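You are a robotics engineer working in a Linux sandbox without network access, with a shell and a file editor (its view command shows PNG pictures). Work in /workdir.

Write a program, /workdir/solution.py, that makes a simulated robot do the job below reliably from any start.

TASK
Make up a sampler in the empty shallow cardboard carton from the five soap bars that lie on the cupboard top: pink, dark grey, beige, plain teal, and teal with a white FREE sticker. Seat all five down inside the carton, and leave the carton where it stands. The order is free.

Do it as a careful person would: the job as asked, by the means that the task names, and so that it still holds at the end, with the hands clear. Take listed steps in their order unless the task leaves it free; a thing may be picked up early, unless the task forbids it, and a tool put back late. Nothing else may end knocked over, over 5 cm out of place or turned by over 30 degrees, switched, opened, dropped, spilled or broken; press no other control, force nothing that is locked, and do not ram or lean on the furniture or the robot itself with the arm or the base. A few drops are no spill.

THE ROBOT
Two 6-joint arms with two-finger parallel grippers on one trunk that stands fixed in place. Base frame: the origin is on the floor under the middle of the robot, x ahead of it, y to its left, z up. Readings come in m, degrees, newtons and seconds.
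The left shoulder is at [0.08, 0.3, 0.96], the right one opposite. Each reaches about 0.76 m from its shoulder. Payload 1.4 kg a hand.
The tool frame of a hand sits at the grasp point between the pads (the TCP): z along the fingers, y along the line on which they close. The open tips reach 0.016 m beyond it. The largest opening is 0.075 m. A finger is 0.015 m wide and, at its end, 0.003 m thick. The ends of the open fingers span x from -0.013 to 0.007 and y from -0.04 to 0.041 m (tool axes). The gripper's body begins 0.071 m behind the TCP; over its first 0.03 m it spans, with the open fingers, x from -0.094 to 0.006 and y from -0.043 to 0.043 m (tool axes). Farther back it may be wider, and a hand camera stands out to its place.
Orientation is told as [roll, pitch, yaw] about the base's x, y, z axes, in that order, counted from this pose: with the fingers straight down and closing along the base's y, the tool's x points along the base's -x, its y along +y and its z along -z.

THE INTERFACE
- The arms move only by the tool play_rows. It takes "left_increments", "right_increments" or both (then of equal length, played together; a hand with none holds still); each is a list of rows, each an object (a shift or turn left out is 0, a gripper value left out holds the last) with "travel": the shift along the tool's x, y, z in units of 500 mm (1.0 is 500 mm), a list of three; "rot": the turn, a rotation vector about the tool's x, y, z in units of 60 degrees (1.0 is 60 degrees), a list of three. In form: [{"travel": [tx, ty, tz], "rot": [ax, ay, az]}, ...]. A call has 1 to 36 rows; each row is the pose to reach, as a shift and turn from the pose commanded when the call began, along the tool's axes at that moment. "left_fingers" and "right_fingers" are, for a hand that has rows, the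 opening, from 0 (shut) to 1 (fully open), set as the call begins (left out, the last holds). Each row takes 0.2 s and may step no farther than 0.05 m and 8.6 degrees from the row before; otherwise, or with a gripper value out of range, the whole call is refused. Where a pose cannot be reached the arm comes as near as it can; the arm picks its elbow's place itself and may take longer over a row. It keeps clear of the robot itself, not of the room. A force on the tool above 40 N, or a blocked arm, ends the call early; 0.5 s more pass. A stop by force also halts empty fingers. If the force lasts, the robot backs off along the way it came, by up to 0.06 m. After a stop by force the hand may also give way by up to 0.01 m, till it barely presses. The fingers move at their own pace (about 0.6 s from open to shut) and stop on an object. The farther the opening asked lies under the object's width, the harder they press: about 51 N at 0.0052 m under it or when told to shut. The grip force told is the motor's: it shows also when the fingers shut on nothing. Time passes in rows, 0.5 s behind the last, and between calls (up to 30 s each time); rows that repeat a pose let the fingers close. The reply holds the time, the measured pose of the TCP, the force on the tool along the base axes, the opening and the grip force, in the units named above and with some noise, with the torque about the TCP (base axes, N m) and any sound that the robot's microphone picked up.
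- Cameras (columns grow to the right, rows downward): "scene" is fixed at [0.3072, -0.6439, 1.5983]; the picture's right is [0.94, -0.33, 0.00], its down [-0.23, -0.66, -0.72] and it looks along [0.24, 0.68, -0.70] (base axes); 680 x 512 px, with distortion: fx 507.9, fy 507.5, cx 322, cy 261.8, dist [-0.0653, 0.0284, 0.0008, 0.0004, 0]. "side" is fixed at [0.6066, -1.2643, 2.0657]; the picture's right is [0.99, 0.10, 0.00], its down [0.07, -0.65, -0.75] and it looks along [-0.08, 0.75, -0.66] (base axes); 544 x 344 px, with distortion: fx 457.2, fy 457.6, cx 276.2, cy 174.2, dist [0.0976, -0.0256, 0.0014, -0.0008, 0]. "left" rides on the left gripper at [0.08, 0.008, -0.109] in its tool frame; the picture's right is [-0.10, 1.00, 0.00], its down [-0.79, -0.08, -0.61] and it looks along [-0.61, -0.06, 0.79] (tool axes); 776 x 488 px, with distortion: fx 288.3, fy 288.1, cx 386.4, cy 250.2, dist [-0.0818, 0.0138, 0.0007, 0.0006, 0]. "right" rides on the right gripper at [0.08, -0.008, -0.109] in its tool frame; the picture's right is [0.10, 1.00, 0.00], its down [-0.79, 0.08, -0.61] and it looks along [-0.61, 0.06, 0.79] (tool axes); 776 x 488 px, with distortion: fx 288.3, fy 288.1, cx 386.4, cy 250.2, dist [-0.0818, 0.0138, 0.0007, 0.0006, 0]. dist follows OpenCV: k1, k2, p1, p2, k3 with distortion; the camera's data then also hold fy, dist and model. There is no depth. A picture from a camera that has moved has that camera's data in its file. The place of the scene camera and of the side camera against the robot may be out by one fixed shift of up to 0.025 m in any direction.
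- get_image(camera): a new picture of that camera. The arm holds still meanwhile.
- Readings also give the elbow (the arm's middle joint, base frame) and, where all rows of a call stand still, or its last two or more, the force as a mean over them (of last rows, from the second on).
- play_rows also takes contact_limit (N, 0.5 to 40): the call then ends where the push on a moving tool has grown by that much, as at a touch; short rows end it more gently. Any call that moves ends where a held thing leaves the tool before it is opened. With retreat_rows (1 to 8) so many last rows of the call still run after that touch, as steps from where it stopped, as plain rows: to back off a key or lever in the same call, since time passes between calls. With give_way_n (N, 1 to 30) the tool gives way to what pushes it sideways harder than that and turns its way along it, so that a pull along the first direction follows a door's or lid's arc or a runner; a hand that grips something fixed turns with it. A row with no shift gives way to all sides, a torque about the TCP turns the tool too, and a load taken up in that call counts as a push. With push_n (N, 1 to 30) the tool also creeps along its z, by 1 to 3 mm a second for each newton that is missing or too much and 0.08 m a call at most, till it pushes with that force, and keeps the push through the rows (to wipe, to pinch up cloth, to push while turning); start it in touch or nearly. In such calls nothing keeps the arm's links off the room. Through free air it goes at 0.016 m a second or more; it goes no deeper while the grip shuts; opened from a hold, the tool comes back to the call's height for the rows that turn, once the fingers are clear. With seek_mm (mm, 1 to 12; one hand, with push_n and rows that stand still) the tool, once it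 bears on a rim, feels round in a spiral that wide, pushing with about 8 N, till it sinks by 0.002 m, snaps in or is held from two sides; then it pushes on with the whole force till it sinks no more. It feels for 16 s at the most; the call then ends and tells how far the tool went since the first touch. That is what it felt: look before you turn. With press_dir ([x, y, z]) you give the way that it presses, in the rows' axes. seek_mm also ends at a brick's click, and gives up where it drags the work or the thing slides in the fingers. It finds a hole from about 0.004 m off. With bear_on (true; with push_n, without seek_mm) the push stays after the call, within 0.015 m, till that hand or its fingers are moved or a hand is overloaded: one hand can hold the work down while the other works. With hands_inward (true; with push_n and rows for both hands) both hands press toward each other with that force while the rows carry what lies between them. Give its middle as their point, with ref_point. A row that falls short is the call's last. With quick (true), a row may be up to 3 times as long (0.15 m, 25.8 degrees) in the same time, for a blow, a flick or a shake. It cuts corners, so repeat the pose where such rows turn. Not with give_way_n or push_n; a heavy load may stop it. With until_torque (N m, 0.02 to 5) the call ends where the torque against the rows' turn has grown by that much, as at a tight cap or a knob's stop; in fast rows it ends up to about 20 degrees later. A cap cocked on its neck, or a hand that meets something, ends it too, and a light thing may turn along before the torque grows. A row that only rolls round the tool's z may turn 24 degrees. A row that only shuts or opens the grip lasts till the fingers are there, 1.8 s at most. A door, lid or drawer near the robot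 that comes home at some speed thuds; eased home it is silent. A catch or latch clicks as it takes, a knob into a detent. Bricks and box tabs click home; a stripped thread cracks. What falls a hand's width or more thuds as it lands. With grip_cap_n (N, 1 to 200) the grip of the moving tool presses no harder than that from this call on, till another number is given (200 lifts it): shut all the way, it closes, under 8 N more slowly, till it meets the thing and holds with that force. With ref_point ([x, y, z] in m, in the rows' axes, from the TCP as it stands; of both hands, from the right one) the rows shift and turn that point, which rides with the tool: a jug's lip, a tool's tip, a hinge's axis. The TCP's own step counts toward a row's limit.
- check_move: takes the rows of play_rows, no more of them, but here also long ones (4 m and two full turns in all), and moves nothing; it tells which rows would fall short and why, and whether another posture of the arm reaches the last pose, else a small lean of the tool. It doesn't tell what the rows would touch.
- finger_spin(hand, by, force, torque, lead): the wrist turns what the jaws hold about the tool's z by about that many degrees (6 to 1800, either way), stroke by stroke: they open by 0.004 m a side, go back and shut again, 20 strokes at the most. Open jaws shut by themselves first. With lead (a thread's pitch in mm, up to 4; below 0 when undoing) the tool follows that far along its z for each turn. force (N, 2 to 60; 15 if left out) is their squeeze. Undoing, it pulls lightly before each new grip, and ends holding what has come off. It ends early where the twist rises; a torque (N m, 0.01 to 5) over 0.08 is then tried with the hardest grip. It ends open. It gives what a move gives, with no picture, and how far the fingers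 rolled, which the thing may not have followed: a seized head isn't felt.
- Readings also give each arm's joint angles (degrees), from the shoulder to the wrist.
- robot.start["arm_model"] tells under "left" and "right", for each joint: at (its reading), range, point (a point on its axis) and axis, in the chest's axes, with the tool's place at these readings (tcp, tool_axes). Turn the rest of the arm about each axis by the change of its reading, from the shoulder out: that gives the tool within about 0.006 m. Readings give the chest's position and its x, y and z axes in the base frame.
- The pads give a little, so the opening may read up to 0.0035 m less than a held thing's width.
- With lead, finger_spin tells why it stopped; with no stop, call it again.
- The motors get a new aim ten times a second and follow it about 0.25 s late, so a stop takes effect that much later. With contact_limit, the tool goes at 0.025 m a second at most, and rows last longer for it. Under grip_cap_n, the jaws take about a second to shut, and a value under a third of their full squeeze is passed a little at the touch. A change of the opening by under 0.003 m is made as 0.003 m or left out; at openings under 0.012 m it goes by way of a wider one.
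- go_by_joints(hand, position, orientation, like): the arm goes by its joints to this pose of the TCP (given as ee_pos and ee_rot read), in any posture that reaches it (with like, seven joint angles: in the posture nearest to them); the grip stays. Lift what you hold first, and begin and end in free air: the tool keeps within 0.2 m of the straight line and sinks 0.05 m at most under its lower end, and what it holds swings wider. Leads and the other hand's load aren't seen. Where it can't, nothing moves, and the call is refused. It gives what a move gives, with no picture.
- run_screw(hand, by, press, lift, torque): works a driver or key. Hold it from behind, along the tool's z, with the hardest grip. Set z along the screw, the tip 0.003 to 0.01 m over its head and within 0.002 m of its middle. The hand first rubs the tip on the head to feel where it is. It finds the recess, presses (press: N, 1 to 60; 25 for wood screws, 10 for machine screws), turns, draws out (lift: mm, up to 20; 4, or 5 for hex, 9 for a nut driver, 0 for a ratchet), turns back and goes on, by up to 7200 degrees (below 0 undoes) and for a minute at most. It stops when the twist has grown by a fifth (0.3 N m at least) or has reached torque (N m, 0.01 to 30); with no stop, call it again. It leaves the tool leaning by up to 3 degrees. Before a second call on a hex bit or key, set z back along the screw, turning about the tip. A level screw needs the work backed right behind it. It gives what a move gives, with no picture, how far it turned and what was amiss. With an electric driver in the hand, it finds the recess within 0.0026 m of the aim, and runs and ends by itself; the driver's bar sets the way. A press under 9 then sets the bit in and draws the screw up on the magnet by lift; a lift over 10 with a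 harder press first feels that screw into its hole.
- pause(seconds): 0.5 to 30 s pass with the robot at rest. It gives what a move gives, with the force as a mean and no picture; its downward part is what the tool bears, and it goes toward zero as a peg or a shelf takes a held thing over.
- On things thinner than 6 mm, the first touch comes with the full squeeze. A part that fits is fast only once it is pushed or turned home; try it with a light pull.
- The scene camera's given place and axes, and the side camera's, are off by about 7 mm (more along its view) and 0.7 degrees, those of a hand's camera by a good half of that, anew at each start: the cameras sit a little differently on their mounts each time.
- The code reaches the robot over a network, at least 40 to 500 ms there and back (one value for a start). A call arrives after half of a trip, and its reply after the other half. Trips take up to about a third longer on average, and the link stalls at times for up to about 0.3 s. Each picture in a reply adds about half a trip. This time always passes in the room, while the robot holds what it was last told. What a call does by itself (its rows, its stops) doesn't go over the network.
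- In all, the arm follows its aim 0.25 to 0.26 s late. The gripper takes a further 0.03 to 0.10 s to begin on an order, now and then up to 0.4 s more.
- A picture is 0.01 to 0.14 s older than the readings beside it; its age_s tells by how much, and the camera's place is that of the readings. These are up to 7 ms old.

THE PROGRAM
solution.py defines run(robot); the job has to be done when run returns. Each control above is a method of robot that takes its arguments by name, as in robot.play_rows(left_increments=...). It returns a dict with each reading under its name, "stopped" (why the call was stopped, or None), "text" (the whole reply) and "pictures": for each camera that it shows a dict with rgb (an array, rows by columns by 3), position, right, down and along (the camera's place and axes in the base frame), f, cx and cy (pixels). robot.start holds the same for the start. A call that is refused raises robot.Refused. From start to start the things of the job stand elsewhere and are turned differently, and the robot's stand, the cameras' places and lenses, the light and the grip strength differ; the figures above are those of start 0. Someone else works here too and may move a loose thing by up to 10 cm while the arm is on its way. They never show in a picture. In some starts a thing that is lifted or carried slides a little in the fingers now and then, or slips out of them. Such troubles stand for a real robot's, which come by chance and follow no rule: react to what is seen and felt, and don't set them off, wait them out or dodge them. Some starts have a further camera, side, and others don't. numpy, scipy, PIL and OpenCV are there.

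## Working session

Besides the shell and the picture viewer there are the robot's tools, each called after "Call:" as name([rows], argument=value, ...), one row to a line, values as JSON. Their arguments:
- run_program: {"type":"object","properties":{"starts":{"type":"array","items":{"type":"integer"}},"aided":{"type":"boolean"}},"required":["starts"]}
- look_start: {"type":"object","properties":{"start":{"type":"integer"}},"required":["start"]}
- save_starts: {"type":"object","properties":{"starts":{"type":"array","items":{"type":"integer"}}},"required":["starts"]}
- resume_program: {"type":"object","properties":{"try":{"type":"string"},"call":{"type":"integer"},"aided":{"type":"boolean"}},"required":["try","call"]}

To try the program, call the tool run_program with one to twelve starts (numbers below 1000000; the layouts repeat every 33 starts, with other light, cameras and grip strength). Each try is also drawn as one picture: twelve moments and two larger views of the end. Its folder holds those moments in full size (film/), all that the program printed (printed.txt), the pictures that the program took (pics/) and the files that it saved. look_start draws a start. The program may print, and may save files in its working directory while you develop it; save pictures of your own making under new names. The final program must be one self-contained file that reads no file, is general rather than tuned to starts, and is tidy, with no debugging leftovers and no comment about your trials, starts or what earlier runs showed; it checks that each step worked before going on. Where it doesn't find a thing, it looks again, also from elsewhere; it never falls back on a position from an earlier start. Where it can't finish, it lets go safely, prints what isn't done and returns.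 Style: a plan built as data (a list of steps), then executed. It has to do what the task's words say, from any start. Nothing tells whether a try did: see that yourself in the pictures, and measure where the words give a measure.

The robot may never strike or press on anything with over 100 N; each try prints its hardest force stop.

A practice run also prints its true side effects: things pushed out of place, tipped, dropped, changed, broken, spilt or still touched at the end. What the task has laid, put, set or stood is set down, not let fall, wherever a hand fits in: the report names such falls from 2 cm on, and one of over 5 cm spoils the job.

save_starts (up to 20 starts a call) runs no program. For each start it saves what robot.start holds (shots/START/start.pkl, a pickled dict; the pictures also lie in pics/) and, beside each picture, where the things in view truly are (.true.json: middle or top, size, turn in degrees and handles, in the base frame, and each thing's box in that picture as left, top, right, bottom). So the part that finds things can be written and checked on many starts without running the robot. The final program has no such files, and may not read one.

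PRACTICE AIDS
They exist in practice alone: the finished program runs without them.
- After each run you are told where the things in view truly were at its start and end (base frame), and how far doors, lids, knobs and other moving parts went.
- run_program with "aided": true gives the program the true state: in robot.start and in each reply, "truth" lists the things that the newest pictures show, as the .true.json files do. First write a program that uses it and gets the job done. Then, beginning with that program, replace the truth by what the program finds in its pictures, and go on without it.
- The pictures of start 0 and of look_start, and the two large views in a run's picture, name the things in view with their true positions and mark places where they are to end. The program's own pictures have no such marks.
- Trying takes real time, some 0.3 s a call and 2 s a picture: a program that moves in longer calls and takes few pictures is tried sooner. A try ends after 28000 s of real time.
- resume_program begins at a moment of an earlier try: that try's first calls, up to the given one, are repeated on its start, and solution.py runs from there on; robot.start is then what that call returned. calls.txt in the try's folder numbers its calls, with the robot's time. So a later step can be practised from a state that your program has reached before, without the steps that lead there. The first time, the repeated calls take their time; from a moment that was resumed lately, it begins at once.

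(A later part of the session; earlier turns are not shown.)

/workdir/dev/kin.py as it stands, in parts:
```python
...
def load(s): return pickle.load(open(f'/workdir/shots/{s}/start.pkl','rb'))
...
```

View /workdir/view/a.png

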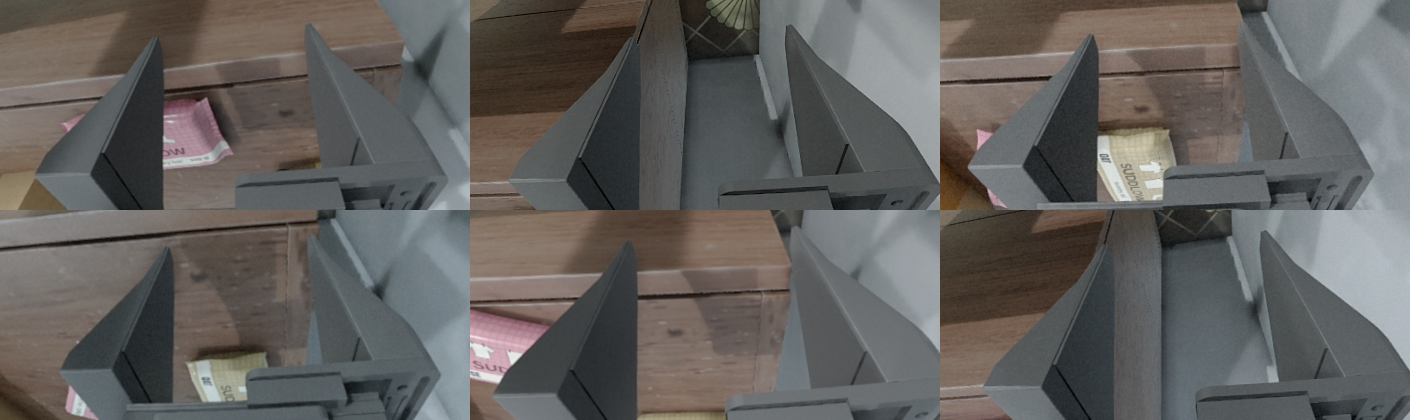

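```bash
cd /workdir && ls . dev runs && cat dev/base.py && cat dev/cam.py
```

```text
.:
dev
pics
runs
shots
solution.py
start0
view

dev:
ana0.py
ana1.py
ana2.py
ana3.py
base.py
cal.pkl
cam.py
devfit.py
kin.py
labels.pkl
mont.py
probe1.py
probe2.py
probe3.py
pts.pkl
truecam.pkl
truth.py
vis0.py

runs:
002_start0
003_start0
004_start12
004_start14
004_start7
004_start8
import numpy as np, pickle, time
from scipy.spatial.transform import Rotation as Rot
R0=np.diag([-1.,1,-1])
def rpy2R(rpy): return Rot.from_euler('xyz',rpy,degrees=True).as_matrix()@R0
def R2rpy(R): return Rot.from_matrix(R@R0.T).as_euler('xyz',degrees=True)
def rv(v): return Rot.from_rotvec(v).as_matrix()
def Rz(a): return rv([0,0,a])
def Ry(a): return rv([0,a,0])
def Rx(a): return rv([a,0,0])
L1=0.264; L2=np.hypot(.06,.245); A2=np.arctan2(-.06,.245)
def ik(hand,p,R):
    s=1 if hand=='left' else -1
    W=np.asarray(p)-R@np.array([.044,0,.1663])-np.array([.06,.3*s,.96])
    az=np.arctan2(W[1],W[0]); M=Rz(-az)@R
    a=-np.arcsin(M[1,2]); th=np.arctan2(M[0,2],M[2,2])%(2*np.pi); b=np.arctan2(M[1,0],M[1,1])
    r=np.hypot(W[0],W[1])-.02-.074*np.sin(th); z=W[2]-.074*np.cos(th)
    d=np.hypot(r,z); c=(d*d-L1*L1-L2*L2)/(2*L1*L2)
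    if abs(c)>1: return None,d
    e=np.arccos(c); q2=np.arctan2(r,z)-np.arctan2(L2*np.sin(e),L1+L2*np.cos(e)); q3=e-A2
    q=np.degrees([-s*az,q2,0,q3,th-q2-q3,np.pi/2-s*a,-s*b])
    return q,d
def ok(q): return q is not None and -88<q[1]<118 and 2<q[3]<175 and abs(q[4])<88 and 2<q[5]<178 and abs(q[6])<118
def tool(yaw,lean=0,side=0):
    return Rz(np.radians(yaw))@Rx(np.radians(side))@Ry(np.radians(-lean))@R0
def rows_to(p0,Ra,p1,Rb,step=.04,astep=7,hold=0):
    d=Ra.T@(np.asarray(p1)-p0); w=Rot.from_matrix(Ra.T@Rb).as_rotvec()
    n=max(1,int(np.ceil(max(np.linalg.norm(d)/step,np.degrees(np.linalg.norm(w))/astep))))
    f=[(i+1)/n for i in range(n)]+[1]*hold
    return [{'travel':(d*k/.5).tolist(),'rot':(np.degrees(w)*k/60).tolist()} for k in f]
def fk(hand,q):
    s=1 if hand=='left' else -1
    q=np.radians(q); A=Rz(-s*q[0]); p=np.array([.06,.3*s,.96])+A@[.02,0,0]
    A=A@Ry(q[1]); p=p+A@[0,0,L1]; A=A@Ry(q[3]); p=p+A@[-.06,0,.245]
    A=A@Ry(q[4]); p=p+A@[0,0,.074]; A=A@Rx(-s*(q[5]-np.pi/2))@Rz(-s*q[6])
    return p+A@[.044,0,.1663],A
class Bot:
    def __init__(s,robot): s.robot=robot; s.r=robot.start; s.log=[]
    def pose(s,h): return np.array(s.r[h+'_ee_pos']),rpy2R(s.r[h+'_ee_rot'])
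    def q(s,h): return np.array(s.r[h+'_joint angles'])
    def play(s,h,poses,hold=0,fingers=None,**kw):
        p0,Ra=s.pose(h)
        rows=[{'travel':(Ra.T@(p-p0)/.5).tolist(),'rot':(np.degrees(Rot.from_matrix(Ra.T@R).as_rotvec())/60).tolist()} for p,R in poses]
        rows+=[rows[-1]]*hold
        a={h+'_increments':rows}
        if fingers is not None: a[h+'_fingers']=fingers
        s.r=s.robot.play_rows(**a,**kw)
        for k in s.r:
            if 'reach' in k: print('   !',k,s.r[k])
        if s.r['stopped']: print('   ! stopped',s.r['stopped'])
        return s.r
    def line(s,h,p,R,step=.04,astep=7,**kw):
        p0,Ra=s.pose(h); p=np.asarray(p,float); w=Rot.from_matrix(Ra.T@R).as_rotvec()
        n=max(1,int(np.ceil(max(np.linalg.norm(p-p0)/step,np.degrees(np.linalg.norm(w))/astep))))
        return s.play(h,[(p0+(p-p0)*(i+1)/n,Ra@rv(w*(i+1)/n)) for i in range(n)],**kw)
    def joints(s,h,p,R,**kw):
        q0=ik(h,*s.pose(h))[0]; q0=s.q(h) if q0 is None else q0; q1=ik(h,p,R)[0]
        for n in range(1,35):
            P=[fk(h,q0+(q1-q0)*i/n) for i in range(n+1)]
            if all(np.linalg.norm(a[0]-b[0])<.042 and Rot.from_matrix(a[1].T@b[1]).magnitude()<.13 for a,b in zip(P,P[1:])): break
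        return s.play(h,P[1:],**kw)
    def err(s,h,p,R):
        p0,Ra=s.pose(h); return ((p0-p)*1000).round(1),np.degrees(Rot.from_matrix(Ra@R.T).as_rotvec()).round(1)
    def shot(s,c,tag=''):
        r=s.robot.get_image(camera=c)
        pic=dict(r['pictures'][c]); s.log.append(dict(cam=c,tag=tag,pic=pic,truth=r.get('truth'),read={k:v for k,v in s.r.items() if k not in('pictures','truth','text')}))
        return pic,r.get('truth')
    def save(s): pickle.dump(s.log,open('log.pkl','wb'))
import numpy as np, cv2, pickle
from base import *
class Cam:
    def __init__(s,pic):
        s.rgb=pic['rgb']; s.p=np.array(pic['position'],float)
        s.R=Rot.from_matrix(np.column_stack([pic['right'],pic['down'],pic['along']])).as_matrix()
        s.K=np.array([[pic['f'],0,pic['cx']-.5],[0,pic.get('fy',pic['f']),pic['cy']-.5],[0,0,1]]); s.d=np.array(pic.get('dist',[0]*5),float)
    def projc(s,X):
        z=np.maximum(X[...,2],1e-3); x=X[...,0]/z; y=X[...,1]/z; r=np.minimum(x*x+y*y,6); k1,k2,p1,p2,k3=s.d
        g=1+r*(k1+r*(k2+r*k3))
        return np.stack([s.K[0,0]*(x*g+2*p1*x*y+p2*(r+2*x*x))+s.K[0,2], s.K[1,1]*(y*g+p1*(r+2*y*y)+2*p2*x*y)+s.K[1,2]],-1)
    def proj(s,X): return s.projc((np.asarray(X)-s.p)@s.R)
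    def ray(s,uv):
        n=cv2.undistortPointsIter(np.asarray(uv,float).reshape(-1,1,2),s.K,s.d,None,None,(3,50,1e-9)).reshape(-1,2)
        return np.c_[n,np.ones(len(n))]@s.R.T
    def onplane(s,uv,z):
        r=s.ray(uv); return s.p+r*((z-s.p[2])/r[:,2])[:,None]
def boxedges(t):
    h=np.array(t['size'])/2; R=Rz(np.radians(t['yaw'])); E=[]
    for ax in range(3):
        for a in(-1,1):
            for b in(-1,1):
                P=np.zeros((12,3)); P[:,ax]=np.linspace(-1,1,12); P[:,(ax+1)%3]=a; P[:,(ax+2)%3]=b
                E.append((P*h)@R.T+t['centre'])
    return E
def draw(im,c,E,col=(0,255,0),sc=1):
    for P in E:
        if (((P-c.p)@c.R)[:,2]<.02).any(): continue
        cv2.polylines(im,[(((c.proj(P)+.5)*sc-.5)*16).astype(np.int32)],False,col,1,cv2.LINE_AA,4)
```

```bash
cd /workdir && cat dev/vis0.py && cat dev/devfit.py && cat dev/truth.py && cat dev/mont.py
```

```text
from devfit import *
ICONS=[[(-30,21.4),(-19.3,21.4),(-14.5,16.3),(-17,14.5),(-19.4,16.4),(-19.4,5.4),(-29.6,5.4),(-29.6,16.2),(-31.8,14.3),(-34.3,16.2)],
 [(-6,21),(8,21),(8.8,5.4),(-5.5,5.2)],[(20.4,21.3),(25,21.3),(25,12.1),(30,9.8),(29,6.3),(20.6,9.3)],[(-60,-12.9),(60,-12.4),(60,-23.3),(-60,-24)]]
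WORD=[[(-26.5,-2.2),(-29.3,-1),(-32,-2.6),(-26.3,-6.3),(-29,-8),(-32.3,-6.6)],[(-23.4,-1),(-23.4,-6.5),(-20.3,-8),(-17.2,-6.5),(-17.2,-1)],
 [(-13.9,-1),(-9.5,-1.2),(-7.6,-4.5),(-9.5,-7.7),(-13.9,-7.9),(-13.9,-1)],[(-4.6,-1),(-.3,-1.2),(1.7,-4.5),(-.3,-7.7),(-4.6,-7.9),(-4.6,-1)],[(4.8,-1),(4.8,-7.9),(10,-7.9)],
 [(15.5,-.9),(18.4,-2.2),(18.4,-6.6),(15.5,-8),(12.6,-6.6),(12.6,-2.2),(15.5,-.9)],[(21.3,-1),(23.8,-7.8),(26.4,-1.3),(29,-7.8),(31.5,-1)]]
rect=lambda a,b,c,d:[(a,b),(c,b),(c,d),(a,d)]
RES=.25
def layer(polys=(),lines=()):
    m=np.zeros((int(64/RES)+1,int(120/RES)+1),np.uint8); f=lambda P:np.round((np.array(P)@np.array([[.9545,-.0053],[0,.944]])+[.47,.05]+[60,32])/RES*16).astype(np.int32)
    for P in polys: cv2.fillPoly(m,[f(P)],255,cv2.LINE_8,4)
    for P in lines: cv2.polylines(m,[f(P)],False,255,6,cv2.LINE_8,4)
    return m.astype(np.float32)/255
W=layer(ICONS); PRINT=layer([rect(-46,-21.6,-33,-14.7)])+.45*layer([rect(-6,-19.8,24.5,-16.4)])+.7*layer([rect(30.5,-19.8,45.5,-15.7)])
STICK=np.maximum(W,layer([rect(-.8,2.8,37.4,19.7)]))-W-.9*layer([rect(7,5.5,29.5,17)])
LAY=np.dstack([W-.7*PRINT,layer(lines=WORD),STICK,layer([rect(-33,-21.6,-13,-14.7)])])
def blur(a,sx,sy=None): return cv2.GaussianBlur(a,(0,0),sigmaX=max(sx,.01),sigmaY=max(sy or sx,.01))
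def label_meas(c,hm,Ro,po,soft,top=.0105):
    C=Ro.T@(c.p-po)
    J=(c.proj(np.array([[.001,0,top],[0,.001,top]])@Ro.T+po)-c.proj(Ro@[0,0,top]+po)).T
    Ji=np.linalg.inv(J); foot=np.sqrt((Ji**2).sum(1)); step=float(np.clip(foot.min(),.6,2))
    gx=np.arange(-int(45/step),int(45/step)+1)*step; gy=np.arange(-int(25/step),int(25/step)+1)*step
    X,Y=np.meshgrid(gx,gy); P=np.dstack([X/1000,Y/1000,np.full(X.shape,top)])
    uv=c.proj(P@Ro.T+po).astype(np.float32)
    I=cv2.remap(c.white,uv[...,0],uv[...,1],cv2.INTER_LINEAR); ok=cv2.remap((~hm).astype(np.float32),uv[...,0],uv[...,1],cv2.INTER_LINEAR)>.99
    ok&=((P@Ro.T+po-c.p)@c.R[:,2])>.03
    if ok.mean()<.45: return None
    T=cv2.remap(blur(LAY,*(foot*1.0/RES)),((X+60)/RES).astype(np.float32),((Y+32)/RES).astype(np.float32),cv2.INTER_LINEAR)
    m=ok.astype(np.float32)
    def sm(a,s):
        d=blur(m,s/step)+1e-3
        return blur(a*m,s/step)/d if a.ndim==2 else blur(a*m[...,None],s/step)/d[...,None]
    I=sm(I,soft)-sm(I,9+soft); T=sm(T,soft)-sm(T,9+soft)
    B=T[ok]; y=I[ok]; w=np.ones(len(y))
    for _ in range(3):
        k=np.linalg.solve((B.T*w)@B+1e-3*np.eye(B.shape[1]),(B.T*w)@y); r=y-B@k; s=max(1.48*np.median(abs(r)),.04*abs(k[0]),.5); w=1/(1+(r/(2.4*s))**2)
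    M=T@k; Gy,Gx=np.gradient((M+I)/2,step/1000); Gx,Gy,Q=Gx[ok],Gy[ok],P[ok]; D=Q-C
    G=np.c_[Gx,Gy,-(Gx*D[:,0]+Gy*D[:,1])/D[:,2]]; A=np.c_[np.cross(Q,G),G]
    A=A-B@np.linalg.solve((B.T*w)@B+1e-3*np.eye(B.shape[1]),(B.T*w)@A)
    n=step**2/(np.prod(np.hypot(foot,soft)*4)+20)/s**2
    return n*(A.T*w)@A, n*(A.T*w)@r, np.corrcoef(y,B@k)[0,1], k
def apply(Ro,po,x): return Ro@rv(x[:3]),po+Ro@x[3:]
def logp(Ra,pa,Rb,pb): return np.r_[Rot.from_matrix(Ra.T@Rb).as_rotvec(),Ra.T@(pb-pa)]
def descend(meas,Ro,po,sched,sig):
    R0_,p0=Ro,po; Pi=np.diag(1/np.array(sig)**2)
    for s in sched:
        m=meas(Ro,po,s)
        if m is None: return None
        x=-np.linalg.solve(m[0]+Pi,m[1]+Pi@logp(R0_,p0,Ro,po)); last=(Ro,po); Ro,po=apply(Ro,po,x)
    return last+m
def carton_meas(c,hm,Ro,po,reach,half=np.array([.131,.079,.030])):
    C=Ro.T@(c.p-po); Q=[];Tn=[]
    for ax in range(3):
        a,b=(ax+1)%3,(ax+2)%3
        for sa in(-1,1):
            for sb in(-1,1):
                if (sa*C[a]>half[a])==(sb*C[b]>half[b]): continue
                n=int(half[ax]*2/.005); P=np.zeros((n,3)); P[:,ax]=(np.arange(n)+.5)/n*2*half[ax]-half[ax]; P[:,a]=sa*half[a]; P[:,b]=sb*half[b]
                Q.append(P); Tn.append(np.tile(np.eye(3)[ax],(n,1)))
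    Q=np.vstack(Q); Tn=np.vstack(Tn); pr=lambda P:c.proj(P@Ro.T+po)
    k=((Q@Ro.T+po-c.p)@c.R[:,2])>.03; Q,Tn=Q[k],Tn[k]
    u=pr(Q); D=np.stack([(pr(Q+e*1e-4)-u)/1e-4 for e in np.eye(3)],-1); t=np.einsum('nij,nj->ni',D,Tn); ln=np.linalg.norm(t,axis=1); t/=ln[:,None]
    N=np.c_[t[:,1],-t[:,0]]; N*=np.sign((N*np.einsum('nij,nj->ni',D,Q)).sum(1))[:,None]
    o=np.arange(-reach-3,reach+3.01,.5); S=(u[:,None]+o[None,:,None]*N[:,None]).astype(np.float32)
    vis=cv2.remap((~hm).astype(np.float32),S[...,0],S[...,1],cv2.INTER_LINEAR).min(1)>.99
    if vis.sum()<15: return None
    Y=cv2.remap(c.yellow,S[...,0],S[...,1],cv2.INTER_LINEAR); Cc=cv2.remap(c.soft,S[...,0],S[...,1],cv2.INTER_LINEAR)
    g=(Y[:,:-12]-Y[:,12:]); e=np.linalg.norm(Cc[:,5:-7]-Cc[:,7:-5],axis=2); sc=np.clip(g,0,.3)*e*np.exp(-.5*(o[6:-6]/reach)**2)
    i=np.clip(sc.argmax(1),1,sc.shape[1]-2); n=np.arange(len(i)); a,b,d=e[n,i-1],e[n,i],e[n,i+1]
    r=o[6:-6][i]+.5*np.clip(.5*(a-d)/np.minimum(a-2*b+d,-1e-6),-1,1); good=vis&(g[n,i]>.12)
    if good.sum()<15: return None
    G=np.einsum('ni,nij->nj',N,D); A=np.c_[np.cross(Q,G),G]; s=max(.5,reach/4); w=good/(1+(r/(2*s))**2)/s**2*np.minimum(1,ln*.005/6)*.5
    return (A.T*w)@A, -(A.T*w)@r, (good&(abs(r)<1.5)).sum()/vis.sum(), (u[good]+N[good]*r[good,None],r[good])
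def prep(c):
    f=c.rgb.astype(np.float32); c.white=f.min(2); c.soft=blur(f,.7); l=np.log(blur(f,1.)+10); c.yellow=l[...,1]-l[...,2]
if __name__=='__main__':
    import sys,ana1; CAL=pickle.load(open('cal.pkl','rb')); DD=ana1.loadall(sys.argv[1:])
    for run in sys.argv[1:]:
        L=pickle.load(open(f'/workdir/runs/{run}/log.pkl','rb')); C=pickle.load(open(f'/workdir/runs/{run}/coarse.pkl','rb')); out=[]
        for i,(e,(p,R,th)) in enumerate(zip(L,C)):
            if e['cam'] not in('left','right'): continue
            if CAL:
                import ana1; o=[o for o in DD[(run,e['cam'])] if o['i']==i][0]; R,p=ana1.model(o,CAL[0][(run,e['cam'])],'g')
            c=Cam(e['pic']); hm=handmask(e,c); hm[:3]=hm[-3:]=True; hm[:,:3]=hm[:,-3:]=True; c.p=p;c.R=R; prep(c); ms=[]
            for k,t in th.items():
                Ro=Rz(np.radians(t['yaw'])); po=world(t,np.zeros(3))
                if (po-p)@R[:,2]<.05: continue
                if k=='carton': m=descend(lambda a,b,s:carton_meas(c,hm,a,b,s),Ro,po,[12,12,8,8,5,4,3,3,3],[.05]*3+[.01]*3)
                else:
                    if np.linalg.norm(po-p)>.5 or (p-po)[2]/np.linalg.norm(po-p)<.45: continue
                    m=descend(lambda a,b,s:label_meas(c,hm,a,b,s),Ro,po,[5,5,5,3,3,3,2,2,1,1,.5,.5,.5,.5],[.05]*3+[.01]*3)
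                if m is not None and m[4]>.7: ms.append(dict(k=k,Rco=R.T@m[0],tco=R.T@(m[1]-p),H=m[2],g=m[3],q=m[4],Ro=Ro,po=po))
            out.append(dict(i=i,cam=e['cam'],ms=ms,p=p,R=R,pn=Cam(e['pic']).p,Rn=Cam(e['pic']).R,read=e['read']))
        pickle.dump(out,open(f'/workdir/runs/{run}/meas.pkl','wb'))
        print(run,[''.join(m['k'][0] for m in o['ms']) for o in out], np.round([m['q'] for o in out for m in o['ms']][:20],2))
from cam import *
from scipy.optimize import minimize, least_squares
from scipy.spatial import ConvexHull
import glob
def barpts():
    P=[]
    for x,hw,hh in((.0575,.0305,.0005),(.052,.0295,.002),(.043,.030,.0100),(0,.0305,.0105)):
        for a in np.arange(0,360,30)+15:
            c,s=np.cos(np.radians(a)),np.sin(np.radians(a))
            for sx in(-1,1): P.append([sx*x,hw*np.sign(c)*abs(c)**.35,hh*np.sign(s)*abs(s)**.35])
    return np.array(P)
BP=barpts(); CP=np.array([[a*.131,b*.079,c*.030] for a in(-1,1) for b in(-1,1) for c in(-1,1)])
def world(t,P): 
    c=np.array(t['centre']); c[2]=.8705 if 'bar' in t['name'] else .890
    return P@Rz(np.radians(t['yaw'])).T+c
def kinds(tr0):
    bars=[t for t in tr0 if t['name']=='soap bar']
    return dict(zip(['pink','dark','beige','teal'],bars))
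def handmask(e,c):
    h=e['cam']; p=np.array(e['read'][h+'_ee_pos']); R=rpy2R(e['read'][h+'_ee_rot']); m=np.zeros(c.rgb.shape[:2],np.uint8)
    if h in('left','right'):
        for sy in(-1,1):
            P=np.array([[.007,.0375,.018],[-.003,.0375,.018],[.007,.066,-.047],[.007,.066,-.07],[-.09,.066,-.05],[-.04,.0375,-.03],[.007,.0375,-.07],[-.09,.0375,-.05]])*[1,sy,1]
            cv2.fillConvexPoly(m,cv2.convexHull(c.proj(P@R.T+p).astype(np.int32)),1)
        m[355:,170:610]=1
        m=cv2.dilate(m,np.ones((21,21),np.uint8))
    return m>0
def feats(rgb):
    l=np.log(cv2.GaussianBlur(rgb.astype(np.float32),(0,0),.8)+10)
    return l[...,0]-l[...,1], l[...,1]-l[...,2]
def moved(c,x):
    d=Cam.__new__(Cam); d.__dict__=dict(c.__dict__); d.R=rv(x[:3])@c.R; d.p=c.p+x[3:6]; return d
def fit(e,things,c=None):
    c=c or Cam(e['pic']); a,b=feats(c.rgb); hm=handmask(e,Cam(e['pic'])) if e['cam'] in('left','right') else np.zeros(a.shape,bool)
    wood=(a>.12)&(a<.45)&(b>0)&(b<.3); a0,b0=np.median(a[wood]),np.median(b[wood]); a=a-a0+.25; b=b-b0+.1
    sg=lambda x:1/(1+np.exp(-np.clip(x,-20,20)))
    M={'carton':sg((b-.33)/.04)*sg((a-.05)/.03),'teal':sg((-a-.3)/.08),'pink':sg((-b-.08)/.03)*sg((a-.15)/.04)}
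    objs=[(k if k!='stick' else 'teal',world(t,CP if k=='carton' else BP)) for k,t in things.items() if k in('carton','teal','pink','stick')]
    S=4; W={k:cv2.resize(np.where(hm,0,m-.35).astype(np.float32),None,fx=1/S,fy=1/S,interpolation=cv2.INTER_AREA) for k,m in M.items()}
    def score(x):
        d=moved(c,x); sc=0
        for k,P in objs:
            X=(P-d.p)@d.R
            if X[:,2].min()<.03: continue
            if k=='carton': X=np.concatenate([X[i]+(X[j]-X[i])*np.linspace(0,1,4)[:,None] for i in range(8) for j in range(i) if bin(i^j).count('1')==1])
            m=np.zeros(W[k].shape,np.uint8); cv2.fillConvexPoly(m,cv2.convexHull((((d.projc(X)+.5)/S-.5)*16).astype(np.int32)),255,cv2.LINE_AA,4)
            sc+=(m*W[k]).sum()/255/np.sqrt(max(m.sum()/255,50))
        return -sc
    G=[np.r_[c.R@np.radians([i,j,0]),0,0,0] for i in range(-9,10,2) for j in range(-9,10,2)]
    x=min(G,key=score); sc=np.array([.02]*3+[.008]*3)
    for _ in range(2):
        x=minimize(lambda y:score(y*sc)+.01*(y[3:]**2).sum(),x/sc,method='Nelder-Mead',options=dict(initial_simplex=x/sc+np.vstack([np.zeros(6),np.eye(6)]),maxfev=500,xatol=.01,fatol=.001)).x*sc
    return moved(c,x)
def things_of(L):
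    k=kinds(L[0]['truth']) ; 
    for t in L[0]['truth']:
        if t['name']=='soap carton': k['carton']=t
        if t['name']=='stickered soap bar': k['stick']=t
    return k
if __name__=='__main__':
    import sys
    for run in sys.argv[1:]:
        L=pickle.load(open(f'/workdir/runs/{run}/log.pkl','rb')); th=things_of(L); out=[]
        for i,e in enumerate(L):
            for k in('pink','dark','beige','teal','stick'):
                cands=[t for t in e['truth'] if 'bar' in t['name'] and all(np.linalg.norm(np.subtract(t['centre'],o['centre']))>.01 for o in th.values())]
                if cands and k==min(th,key=lambda k:np.linalg.norm(np.subtract(cands[0]['centre'],th[k]['centre']))+(1 if any(t['centre']==th[k]['centre'] for t in e['truth']) else 0)): th=dict(th); th[k]=cands[0]; print('moved',k,i)
            d=fit(e,th); c=Cam(e['pic'])
            out.append((d.p,d.R,th))
        pickle.dump(out,open(f'/workdir/runs/{run}/coarse.pkl','wb'))
import json,glob,pickle,sys
def truth(s):
    out={}
    for f in glob.glob(f'/workdir/shots/{s}/pics/*.true.json'):
        for t in json.load(open(f))['things']:
            out[(t['name'],tuple(t['centre']))]=t
    return list(out.values())
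if __name__=='__main__':
  for s in map(int,sys.argv[1:]):
    d=pickle.load(open(f'/workdir/shots/{s}/start.pkl','rb'))
    print('==',s,list(d['pictures']),d['left_ee_pos'],d['right_ee_pos'],d['chest position'],d['pictures']['scene']['position'])
    for t in sorted(truth(s),key=lambda t:t['name']):
        if 'size' in t: print('  ',t['name'],t['centre'],t['size'],t['yaw'],t['foot_top_z'])
        elif 'left cup' in t['name']: print('  door',t['centre'],t['pivot'])
import pickle, cv2, numpy as np, sys
def load(s): return pickle.load(open(f'/workdir/shots/{s}/start.pkl','rb'))
if __name__=='__main__':
    cam=sys.argv[1]; ss=[int(a) for a in sys.argv[3:]]
    ims=[]
    for s in ss:
        d=load(s)
        if cam not in d['pictures']: continue
        im=d['pictures'][cam]['rgb'][:,:,::-1].copy()
        im=cv2.resize(im,(680,int(im.shape[0]*680/im.shape[1])))
        o=np.zeros((520,680,3),np.uint8); o[:min(520,im.shape[0])]=im[:520]
        cv2.putText(o,str(s),(10,30),0,1,(0,255,255),2); ims.append(o)
    while len(ims)%3: ims.append(ims[0]*0)
    cv2.imwrite(sys.argv[2],np.vstack([np.hstack(ims[i:i+3]) for i in range(0,len(ims),3)]))
```

```bash
cd /workdir && cat dev/probe3.py && cat dev/ana1.py && cat dev/ana3.py && python3 dev/truth.py 0 17
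```

```text
def run(robot):
    b=Bot(robot); rng=np.random.default_rng(int(abs(robot.start['left_ee_pos'][0])*1e4))
    tr=robot.start['truth']; cart=[t for t in tr if t['name']=='soap carton'][0]
    bars=[t for t in tr if 'soap bar' in t['name']]
    for h in('left','right'):
        p,R=b.pose(h); b.line(h,p+[0,0,.08],R)
    for h,s in(('left',1),('right',-1)):
        b.joints(h,[.28,.45*s,1.12],tool(25*s,35))
    b.shot('scene')
    if 'side' in robot.start['pictures']: b.shot('side')
    for h,s in(('left',1),('right',-1)):
        mine=[t for t in bars if t['centre'][1]*s>0]
        todo=[(t,'near') for t in mine]*2+[(t,'far') for t in mine]+[(cart,'far')]*5
        for t,kind in todo:
          for k in range(4000):
            R=tool(rng.uniform(-130,130),rng.uniform(-20,25+k/100),rng.uniform(-25,25))
            v=R@np.array([rng.uniform(-.45,-.2),rng.uniform(-.2,.2),1]); v/=np.linalg.norm(v)
            dist=rng.uniform(.18,.24) if kind=='near' else rng.uniform(.26,.4)
            c=np.array(t['centre'])-v*dist; p=c-R@[.08,0,-.109]
            q,d=ik(h,p,R)
            if not ok(q) or d>.505 or abs(q[4])>80 or abs(q[6])>108 or p[0]<.33 or p[1]*s<-.08 or abs(p[1])>.42: continue
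            if c[2]<.99 or p[2]<.945 : continue
            if p[2]<.985 and np.linalg.norm(p[:2]-cart['centre'][:2])<.22: continue
            break
          else: continue
          p0,Ra=b.pose(h)
          if p0[2]<.98: b.line(h,p0+[-.01,0,.04],Ra)
          b.joints(h,p,R,hold=2)
          print(h,q.round(0),round(d,3),b.err(h,p,R))
          b.shot(h)
        p0,Ra=b.pose(h)
        b.joints(h,[.28,.45*s,1.12],tool(25*s,35))
    b.save()
from vis0 import *
import vis0,sys
np.set_printoptions(precision=2,suppress=True,linewidth=220)
RUNS='003_start0 004_start7 004_start8 004_start12 004_start14'.split()
def chain(hand,q):
    s=1 if hand=='left' else -1; q=np.radians(q); P=[];A_=[]
    p=np.array([.06,.3*s,.96]); P.append(p); A_.append([0,0,-s]); A=Rz(-s*q[0]); p=p+A@[.02,0,0]; P.append(p); A_.append(A[:,1])
    A=A@Ry(q[1]); p=p+A@[0,0,L1]; P.append(p); A_.append(A[:,1]); A=A@Ry(q[3]); p=p+A@[-.06,0,.245]; P.append(p); A_.append(A[:,1])
    A=A@Ry(q[4]); p=p+A@[0,0,.074]; P.append(p); A_.append(-s*A[:,0]); A=A@Rx(-s*(q[5]-np.pi/2))@Rz(-s*q[6]); P.append(p); A_.append(-s*A[:,2])
    return np.array(P),np.array(A_,float),p+A@[.044,0,.1663],A
def grav(hand,q):
    P,A,t,R=chain(hand,q); ms=[(2,1.5,(P[1]+P[2])/2),(3,1.0,(P[2]+P[3])/2),(4,.47,P[4]),(5,.4,P[4]+R@[-.02,0,.02]),(6,.55,P[4]+R@[.008,0,.085])]
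    return np.array([sum(A[j]@np.cross(c-P[j],[0,0,-9.81*m]) for k,m,c in ms if j<k) for j in range(6)])
def prepm(m):
    w,V=np.linalg.eigh(m['H']); w=np.maximum(w,1e-6); m['U']=(V*np.sqrt(w)).T; m['r0']=(V.T@m['g'])/np.sqrt(w)
def model(o,x,mode):
    dq=x[:6].copy()
    if 'g' in mode: dq=dq+x[12:18]*o['tau']
    if 's' in mode: dq=dq+x[18:24]*np.tanh(o['tau']/.05)
    if 'c' in mode: dq=dq+x[24:30]*np.sin(np.radians(o['q6']))+x[30:36]*np.cos(np.radians(o['q6']))
    p,R=fk(o['cam'],o['q']+np.insert(dq,2,0))
    return R@o['Rm']@rv(np.radians(x[6:9])),p+R@(o['pm']+x[9:12]/1000)
def res(o,R,p,G):
    out=[]
    for m in o['ms']:
        Ro,po=m['Ro'],m['po']
        t=R.T@(po-p)
        if m['k']!='carton': t=R.T@(po+Ro@(G[:3]/1000)+[0,0,.0105]-p)/(1+G[3]/100)-R.T@[0,0,.0105]
        out.append(m['U']@logp(m['Rco'],m['tco'],R.T@Ro,t)+m['r0'])
    return np.concatenate(out)
def loadall(runs=RUNS):
    D={}
    for run in runs:
        for o in pickle.load(open(f'/workdir/runs/{run}/meas.pkl','rb')):
            h=o['cam']; pr=np.array(o['read'][h+'_ee_pos']); Rr=rpy2R(o['read'][h+'_ee_rot'])
            o['q']=np.array(o['read'][h+'_joint angles']); s=1 if h=='left' else -1
            o['Rm']=Rot.from_matrix(np.array([[-.098*s,.9952,.0],[-.787,-.0775*s,-.612],[-.609,-.06*s,.7907]]).T).as_matrix(); o['pm']=np.array([.08,.008*s,-.1095])
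            o['q']=ik(h,o['pn']-o['Rn']@o['Rm'].T@o['pm'],o['Rn']@o['Rm'].T)[0]
            o['tau']=grav(h,o['q']); o['q6']=np.delete(o['q'],2)
            for m in o['ms']: prepm(m)
            D.setdefault((run,h),[]).append(o)
    return D
PRI=np.r_[[4]*6,[.6]*3,[4]*3,[.5]*6,[.5]*6,[1]*12]
def fitarm(os_,G,mode,x0=None):
    f=lambda x:np.concatenate([res(o,*model(o,x,mode),G) for o in os_ if o['ms']]+[x/PRI])
    return least_squares(f,np.zeros(36) if x0 is None else x0,loss='soft_l1',f_scale=2,max_nfev=25)
def stats(os_,x,G,mode):
    out=[]
    for o in os_:
        if len(o['ms'])<2: continue
        R,p=model(o,x,mode); s=least_squares(lambda y:np.r_[res(o,rv(y[:3])@R,p+y[3:],G),y/([.02]*3+[.005]*3)],np.zeros(6),loss='soft_l1',f_scale=2,x_scale=[.01]*3+[.003]*3)
        y=s.x; out.append(np.r_[np.degrees(y[:3]),1000*(y[3:]+np.cross(y[:3],R@o['Rm'].T@-o['pm'])),np.sqrt(np.mean(s.fun**2))])
    return np.array(out)
if __name__=='__main__':
    D=loadall(); G=np.zeros(4); X={}
    for it in range(2):
        for k,v in D.items(): X[k]=fitarm(v,G,'g',X.get(k)).x
        def f(g): return np.concatenate([res(o,*model(o,X[k],'g'),g) for k,v in D.items() for o in v if o['ms']])
        def full(z):
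            return np.concatenate([res(o,*model(o,np.r_[z[4+18*i:22+18*i],np.zeros(18)],'g'),z[:4]) for i,(k,v) in enumerate(D.items()) for o in v if o['ms']]+[z[4:]/np.tile(PRI[:18],len(D))])
        if it==0:
            s=least_squares(full,np.r_[G,np.concatenate([X[k][:18] for k in D])],loss='soft_l1',f_scale=2,max_nfev=6); G=s.x[:4]; print('G',G)
    for mode in('','g','gs','gc'):
        print('mode',mode)
        for k,v in D.items():
            s=fitarm(v,G,mode,X[k]); st=stats(v,s.x,G,mode)
            print(k[0][4:],k[1][0],'cost %.0f'%s.cost,s.x[:18] if mode=='g' else '','rms',np.sqrt((st**2).mean(0)))
    pickle.dump((X,G),open('cal.pkl','wb'))
from ana1 import *
D=loadall(); T=pickle.load(open('truecam.pkl','rb'))
def model2(o,x,mode):
    dq=x[:6].copy()
    if 'g' in mode: dq=dq+x[12:18]*o['tau']*.3
    if 'l' in mode: dq=dq+x[18:24]*np.radians(o['q6']-[20,20,70,60,90,0])*2
    p,R=fk(o['cam'],o['q']+np.insert(dq,2,0)); b=np.array([.06,.3 if o['cam']=='left' else -.3,.92])
    if 'k' in mode:
        P,A,t,_=chain(o['cam'],o['q']); p=p+x[30]*.004*(P[2]-P[1])/.264+x[31]*.004*(P[3]-P[2])/.252
    if 't' in mode: p=p+x[24:27]*.01
    if 'r' in mode: r=rv(np.radians(x[27:30])); p=b+r@(p-b); R=r@R
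    return R@o['Rm']@rv(np.radians(x[6:9])),p+R@(o['pm']+x[9:12]/1000)
PRI=np.r_[[4]*6,[.4]*3,[2.5]*3,[1]*24]
for mode in ('','g','l','k','t','r','tr','tg'):
  tot=[]
  for k,v in D.items():
    S=[(o,t) for o in v for t in T if t['run']==k[0] and t['o']['i']==o['i'] and t['rms']<2]
    if len(S)<6: continue
    def e(o,t,x):
        R,p=model2(o,x,mode); return np.r_[Rot.from_matrix(t['R']@R.T).as_rotvec()*288,(t['p']-p)*1000]
    def f(x): return np.concatenate([np.linalg.solve(np.linalg.cholesky(t['cov']+np.diag([.5]*3+[.3]*3)**2),e(o,t,x)) for o,t in S]+[x/PRI])
    s=least_squares(f,np.zeros(36),loss='soft_l1',f_scale=2); E=np.array([e(o,t,s.x) for o,t in S])*np.r_[[57.3/288]*3,1,1,1]
    tot.append(s.cost)
    if mode in('t','tr'): print(k[0][4:],k[1][0],len(S),'cost %.0f'%s.cost,s.x[:12],s.x[24:30],'rms',np.sqrt((E**2).mean(0)))
  print(mode,np.array(tot))
== 0 ['scene', 'right', 'left', 'side'] [0.3967, 0.3026, 0.8845] [0.3973, -0.3002, 0.8827] [0.0001, 0.0002, 0.96] [ 0.3072 -0.6439  1.5983]
   kitchen scale [0.6, -0.51, 0.869] [0.17, 0.22, 0.018] -90.0 [0.86, 0.878]
  door [0.431, 0.124, 0.67] [0.422, 0.398, 0.67]
   rubber stamp [0.802, -0.35, 0.899] [0.062, 0.032, 0.078] -90.0 [0.86, 0.938]
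   soap bar [0.476, 0.223, 0.87] [0.115, 0.061, 0.021] 94.0 [0.86, 0.881]
   soap bar [0.494, -0.327, 0.87] [0.115, 0.061, 0.021] -94.0 [0.86, 0.881]
   soap bar [0.586, 0.347, 0.87] [0.115, 0.061, 0.021] 12.0 [0.86, 0.881]
   soap bar [0.726, 0.278, 0.87] [0.115, 0.061, 0.021] -88.0 [0.86, 0.881]
   soap carton [0.67, 0.019, 0.891] [0.262, 0.158, 0.062] 8.0 [0.86, 0.922]
   stickered soap bar [0.606, -0.298, 0.87] [0.115, 0.061, 0.021] 69.0 [0.86, 0.881]
== 17 ['scene', 'right', 'left', 'side'] [0.3971, 0.3012, 0.8862] [0.3984, -0.3, 0.8846] [-0.0, 0.0, 0.96] [0.7343 0.4974 1.7344]
   kitchen scale [0.6, -0.56, 0.869] [0.17, 0.22, 0.018] -90.0 [0.86, 0.878]
  door [0.431, 0.074, 0.67] [0.422, 0.348, 0.67]
   rubber stamp [0.802, -0.4, 0.899] [0.062, 0.032, 0.078] -90.0 [0.86, 0.938]
   soap bar [0.529, 0.18, 0.87] [0.115, 0.061, 0.021] 4.0 [0.86, 0.881]
   soap bar [0.534, -0.373, 0.87] [0.115, 0.061, 0.021] -133.0 [0.86, 0.881]
   soap bar [0.491, 0.311, 0.87] [0.115, 0.061, 0.021] 29.0 [0.86, 0.881]
   soap bar [0.698, 0.254, 0.87] [0.115, 0.061, 0.021] 136.0 [0.86, 0.881]
   soap carton [0.69, -0.073, 0.891] [0.262, 0.158, 0.062] -20.0 [0.86, 0.922]
   stickered soap bar [0.534, -0.261, 0.87] [0.115, 0.061, 0.021] -2.0 [0.86, 0.881]
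```

View /workdir/start0/pics/000_scene.png

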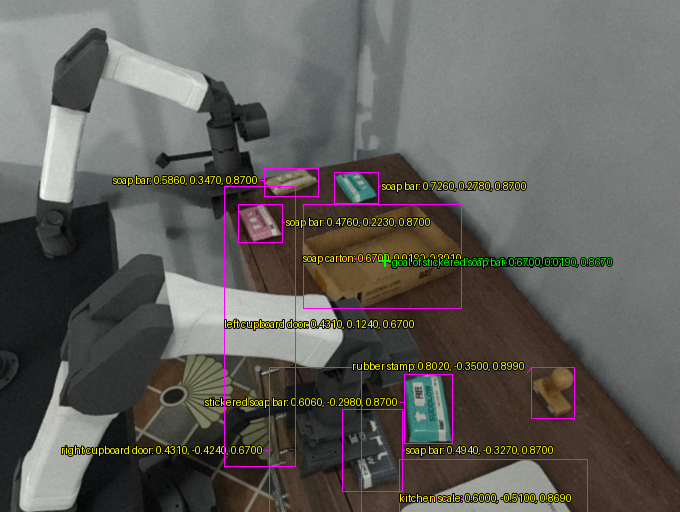

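```bash
cd /workdir/dev && python3 -c "
import pickle,cv2,numpy as np
L=pickle.load(open('../runs/004_start7/log.pkl','rb'))
ims=[e['pic']['rgb'] for e in L if e['cam']=='left']
print(len(ims),ims[0].shape)
med=np.median(np.array(ims),0).astype(np.uint8)
g=lambda im:(255*(im/255.)**.55).astype(np.uint8)
a=cv2.resize(g(ims[1])[180:,130:650],None,fx=2,fy=2,interpolation=cv2.INTER_CUBIC); b=cv2.resize(g(med)[180:,130:650],None,fx=2,fy=2,interpolation=cv2.INTER_CUBIC)
cv2.imwrite('../view/f0.png',np.vstack([a,b])[:,:,::-1])
for s in range(20):
    d=pickle.load(open(f'../shots/{s}/start.pkl','rb')); p=d['pictures']['left']; print(s,p['rgb'].shape,p['f'],p['cx'],p['cy'],p['dist'][:2],end=' | ')
"
```

```text
14 (488, 776, 3)
0 (488, 776, 3) 288.3 386.4 250.2 [-0.0818  0.0138] | 1 (488, 776, 3) 288.3 386.4 250.2 [-0.0818  0.0138] | 2 (488, 776, 3) 288.3 386.4 250.2 [-0.0818  0.0138] | 3 (488, 776, 3) 288.3 386.4 250.2 [-0.0818  0.0138] | 4 (488, 776, 3) 288.3 386.4 250.2 [-0.0818  0.0138] | 5 (488, 776, 3) 288.3 386.4 250.2 [-0.0818  0.0138] | 6 (488, 776, 3) 288.3 386.4 250.2 [-0.0818  0.0138] | 7 (488, 776, 3) 288.3 386.4 250.2 [-0.0818  0.0138] | 8 (488, 776, 3) 288.3 386.4 250.2 [-0.0818  0.0138] | 9 (488, 776, 3) 288.3 386.4 250.2 [-0.0818  0.0138] | 10 (488, 776, 3) 288.3 386.4 250.2 [-0.0818  0.0138] | 11 (488, 776, 3) 288.3 386.4 250.2 [-0.0818  0.0138] | 12 (488, 776, 3) 288.3 386.4 250.2 [-0.0818  0.0138] | 13 (488, 776, 3) 288.3 386.4 250.2 [-0.0818  0.0138] | 14 (488, 776, 3) 288.3 386.4 250.2 [-0.0818  0.0138] | 15 (488, 776, 3) 288.3 386.4 250.2 [-0.0818  0.0138] | 16 (488, 776, 3) 288.3 386.4 250.2 [-0.0818  0.0138] | 17 (488, 776, 3) 288.3 386.4 250.2 [-0.0818  0.0138] | 18 (488, 776, 3) 288.3 386.4 250.2 [-0.0818  0.0138] | 19 (488, 776, 3) 288.3 386.4 250.2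 [-0.0818  0.0138] | 
```

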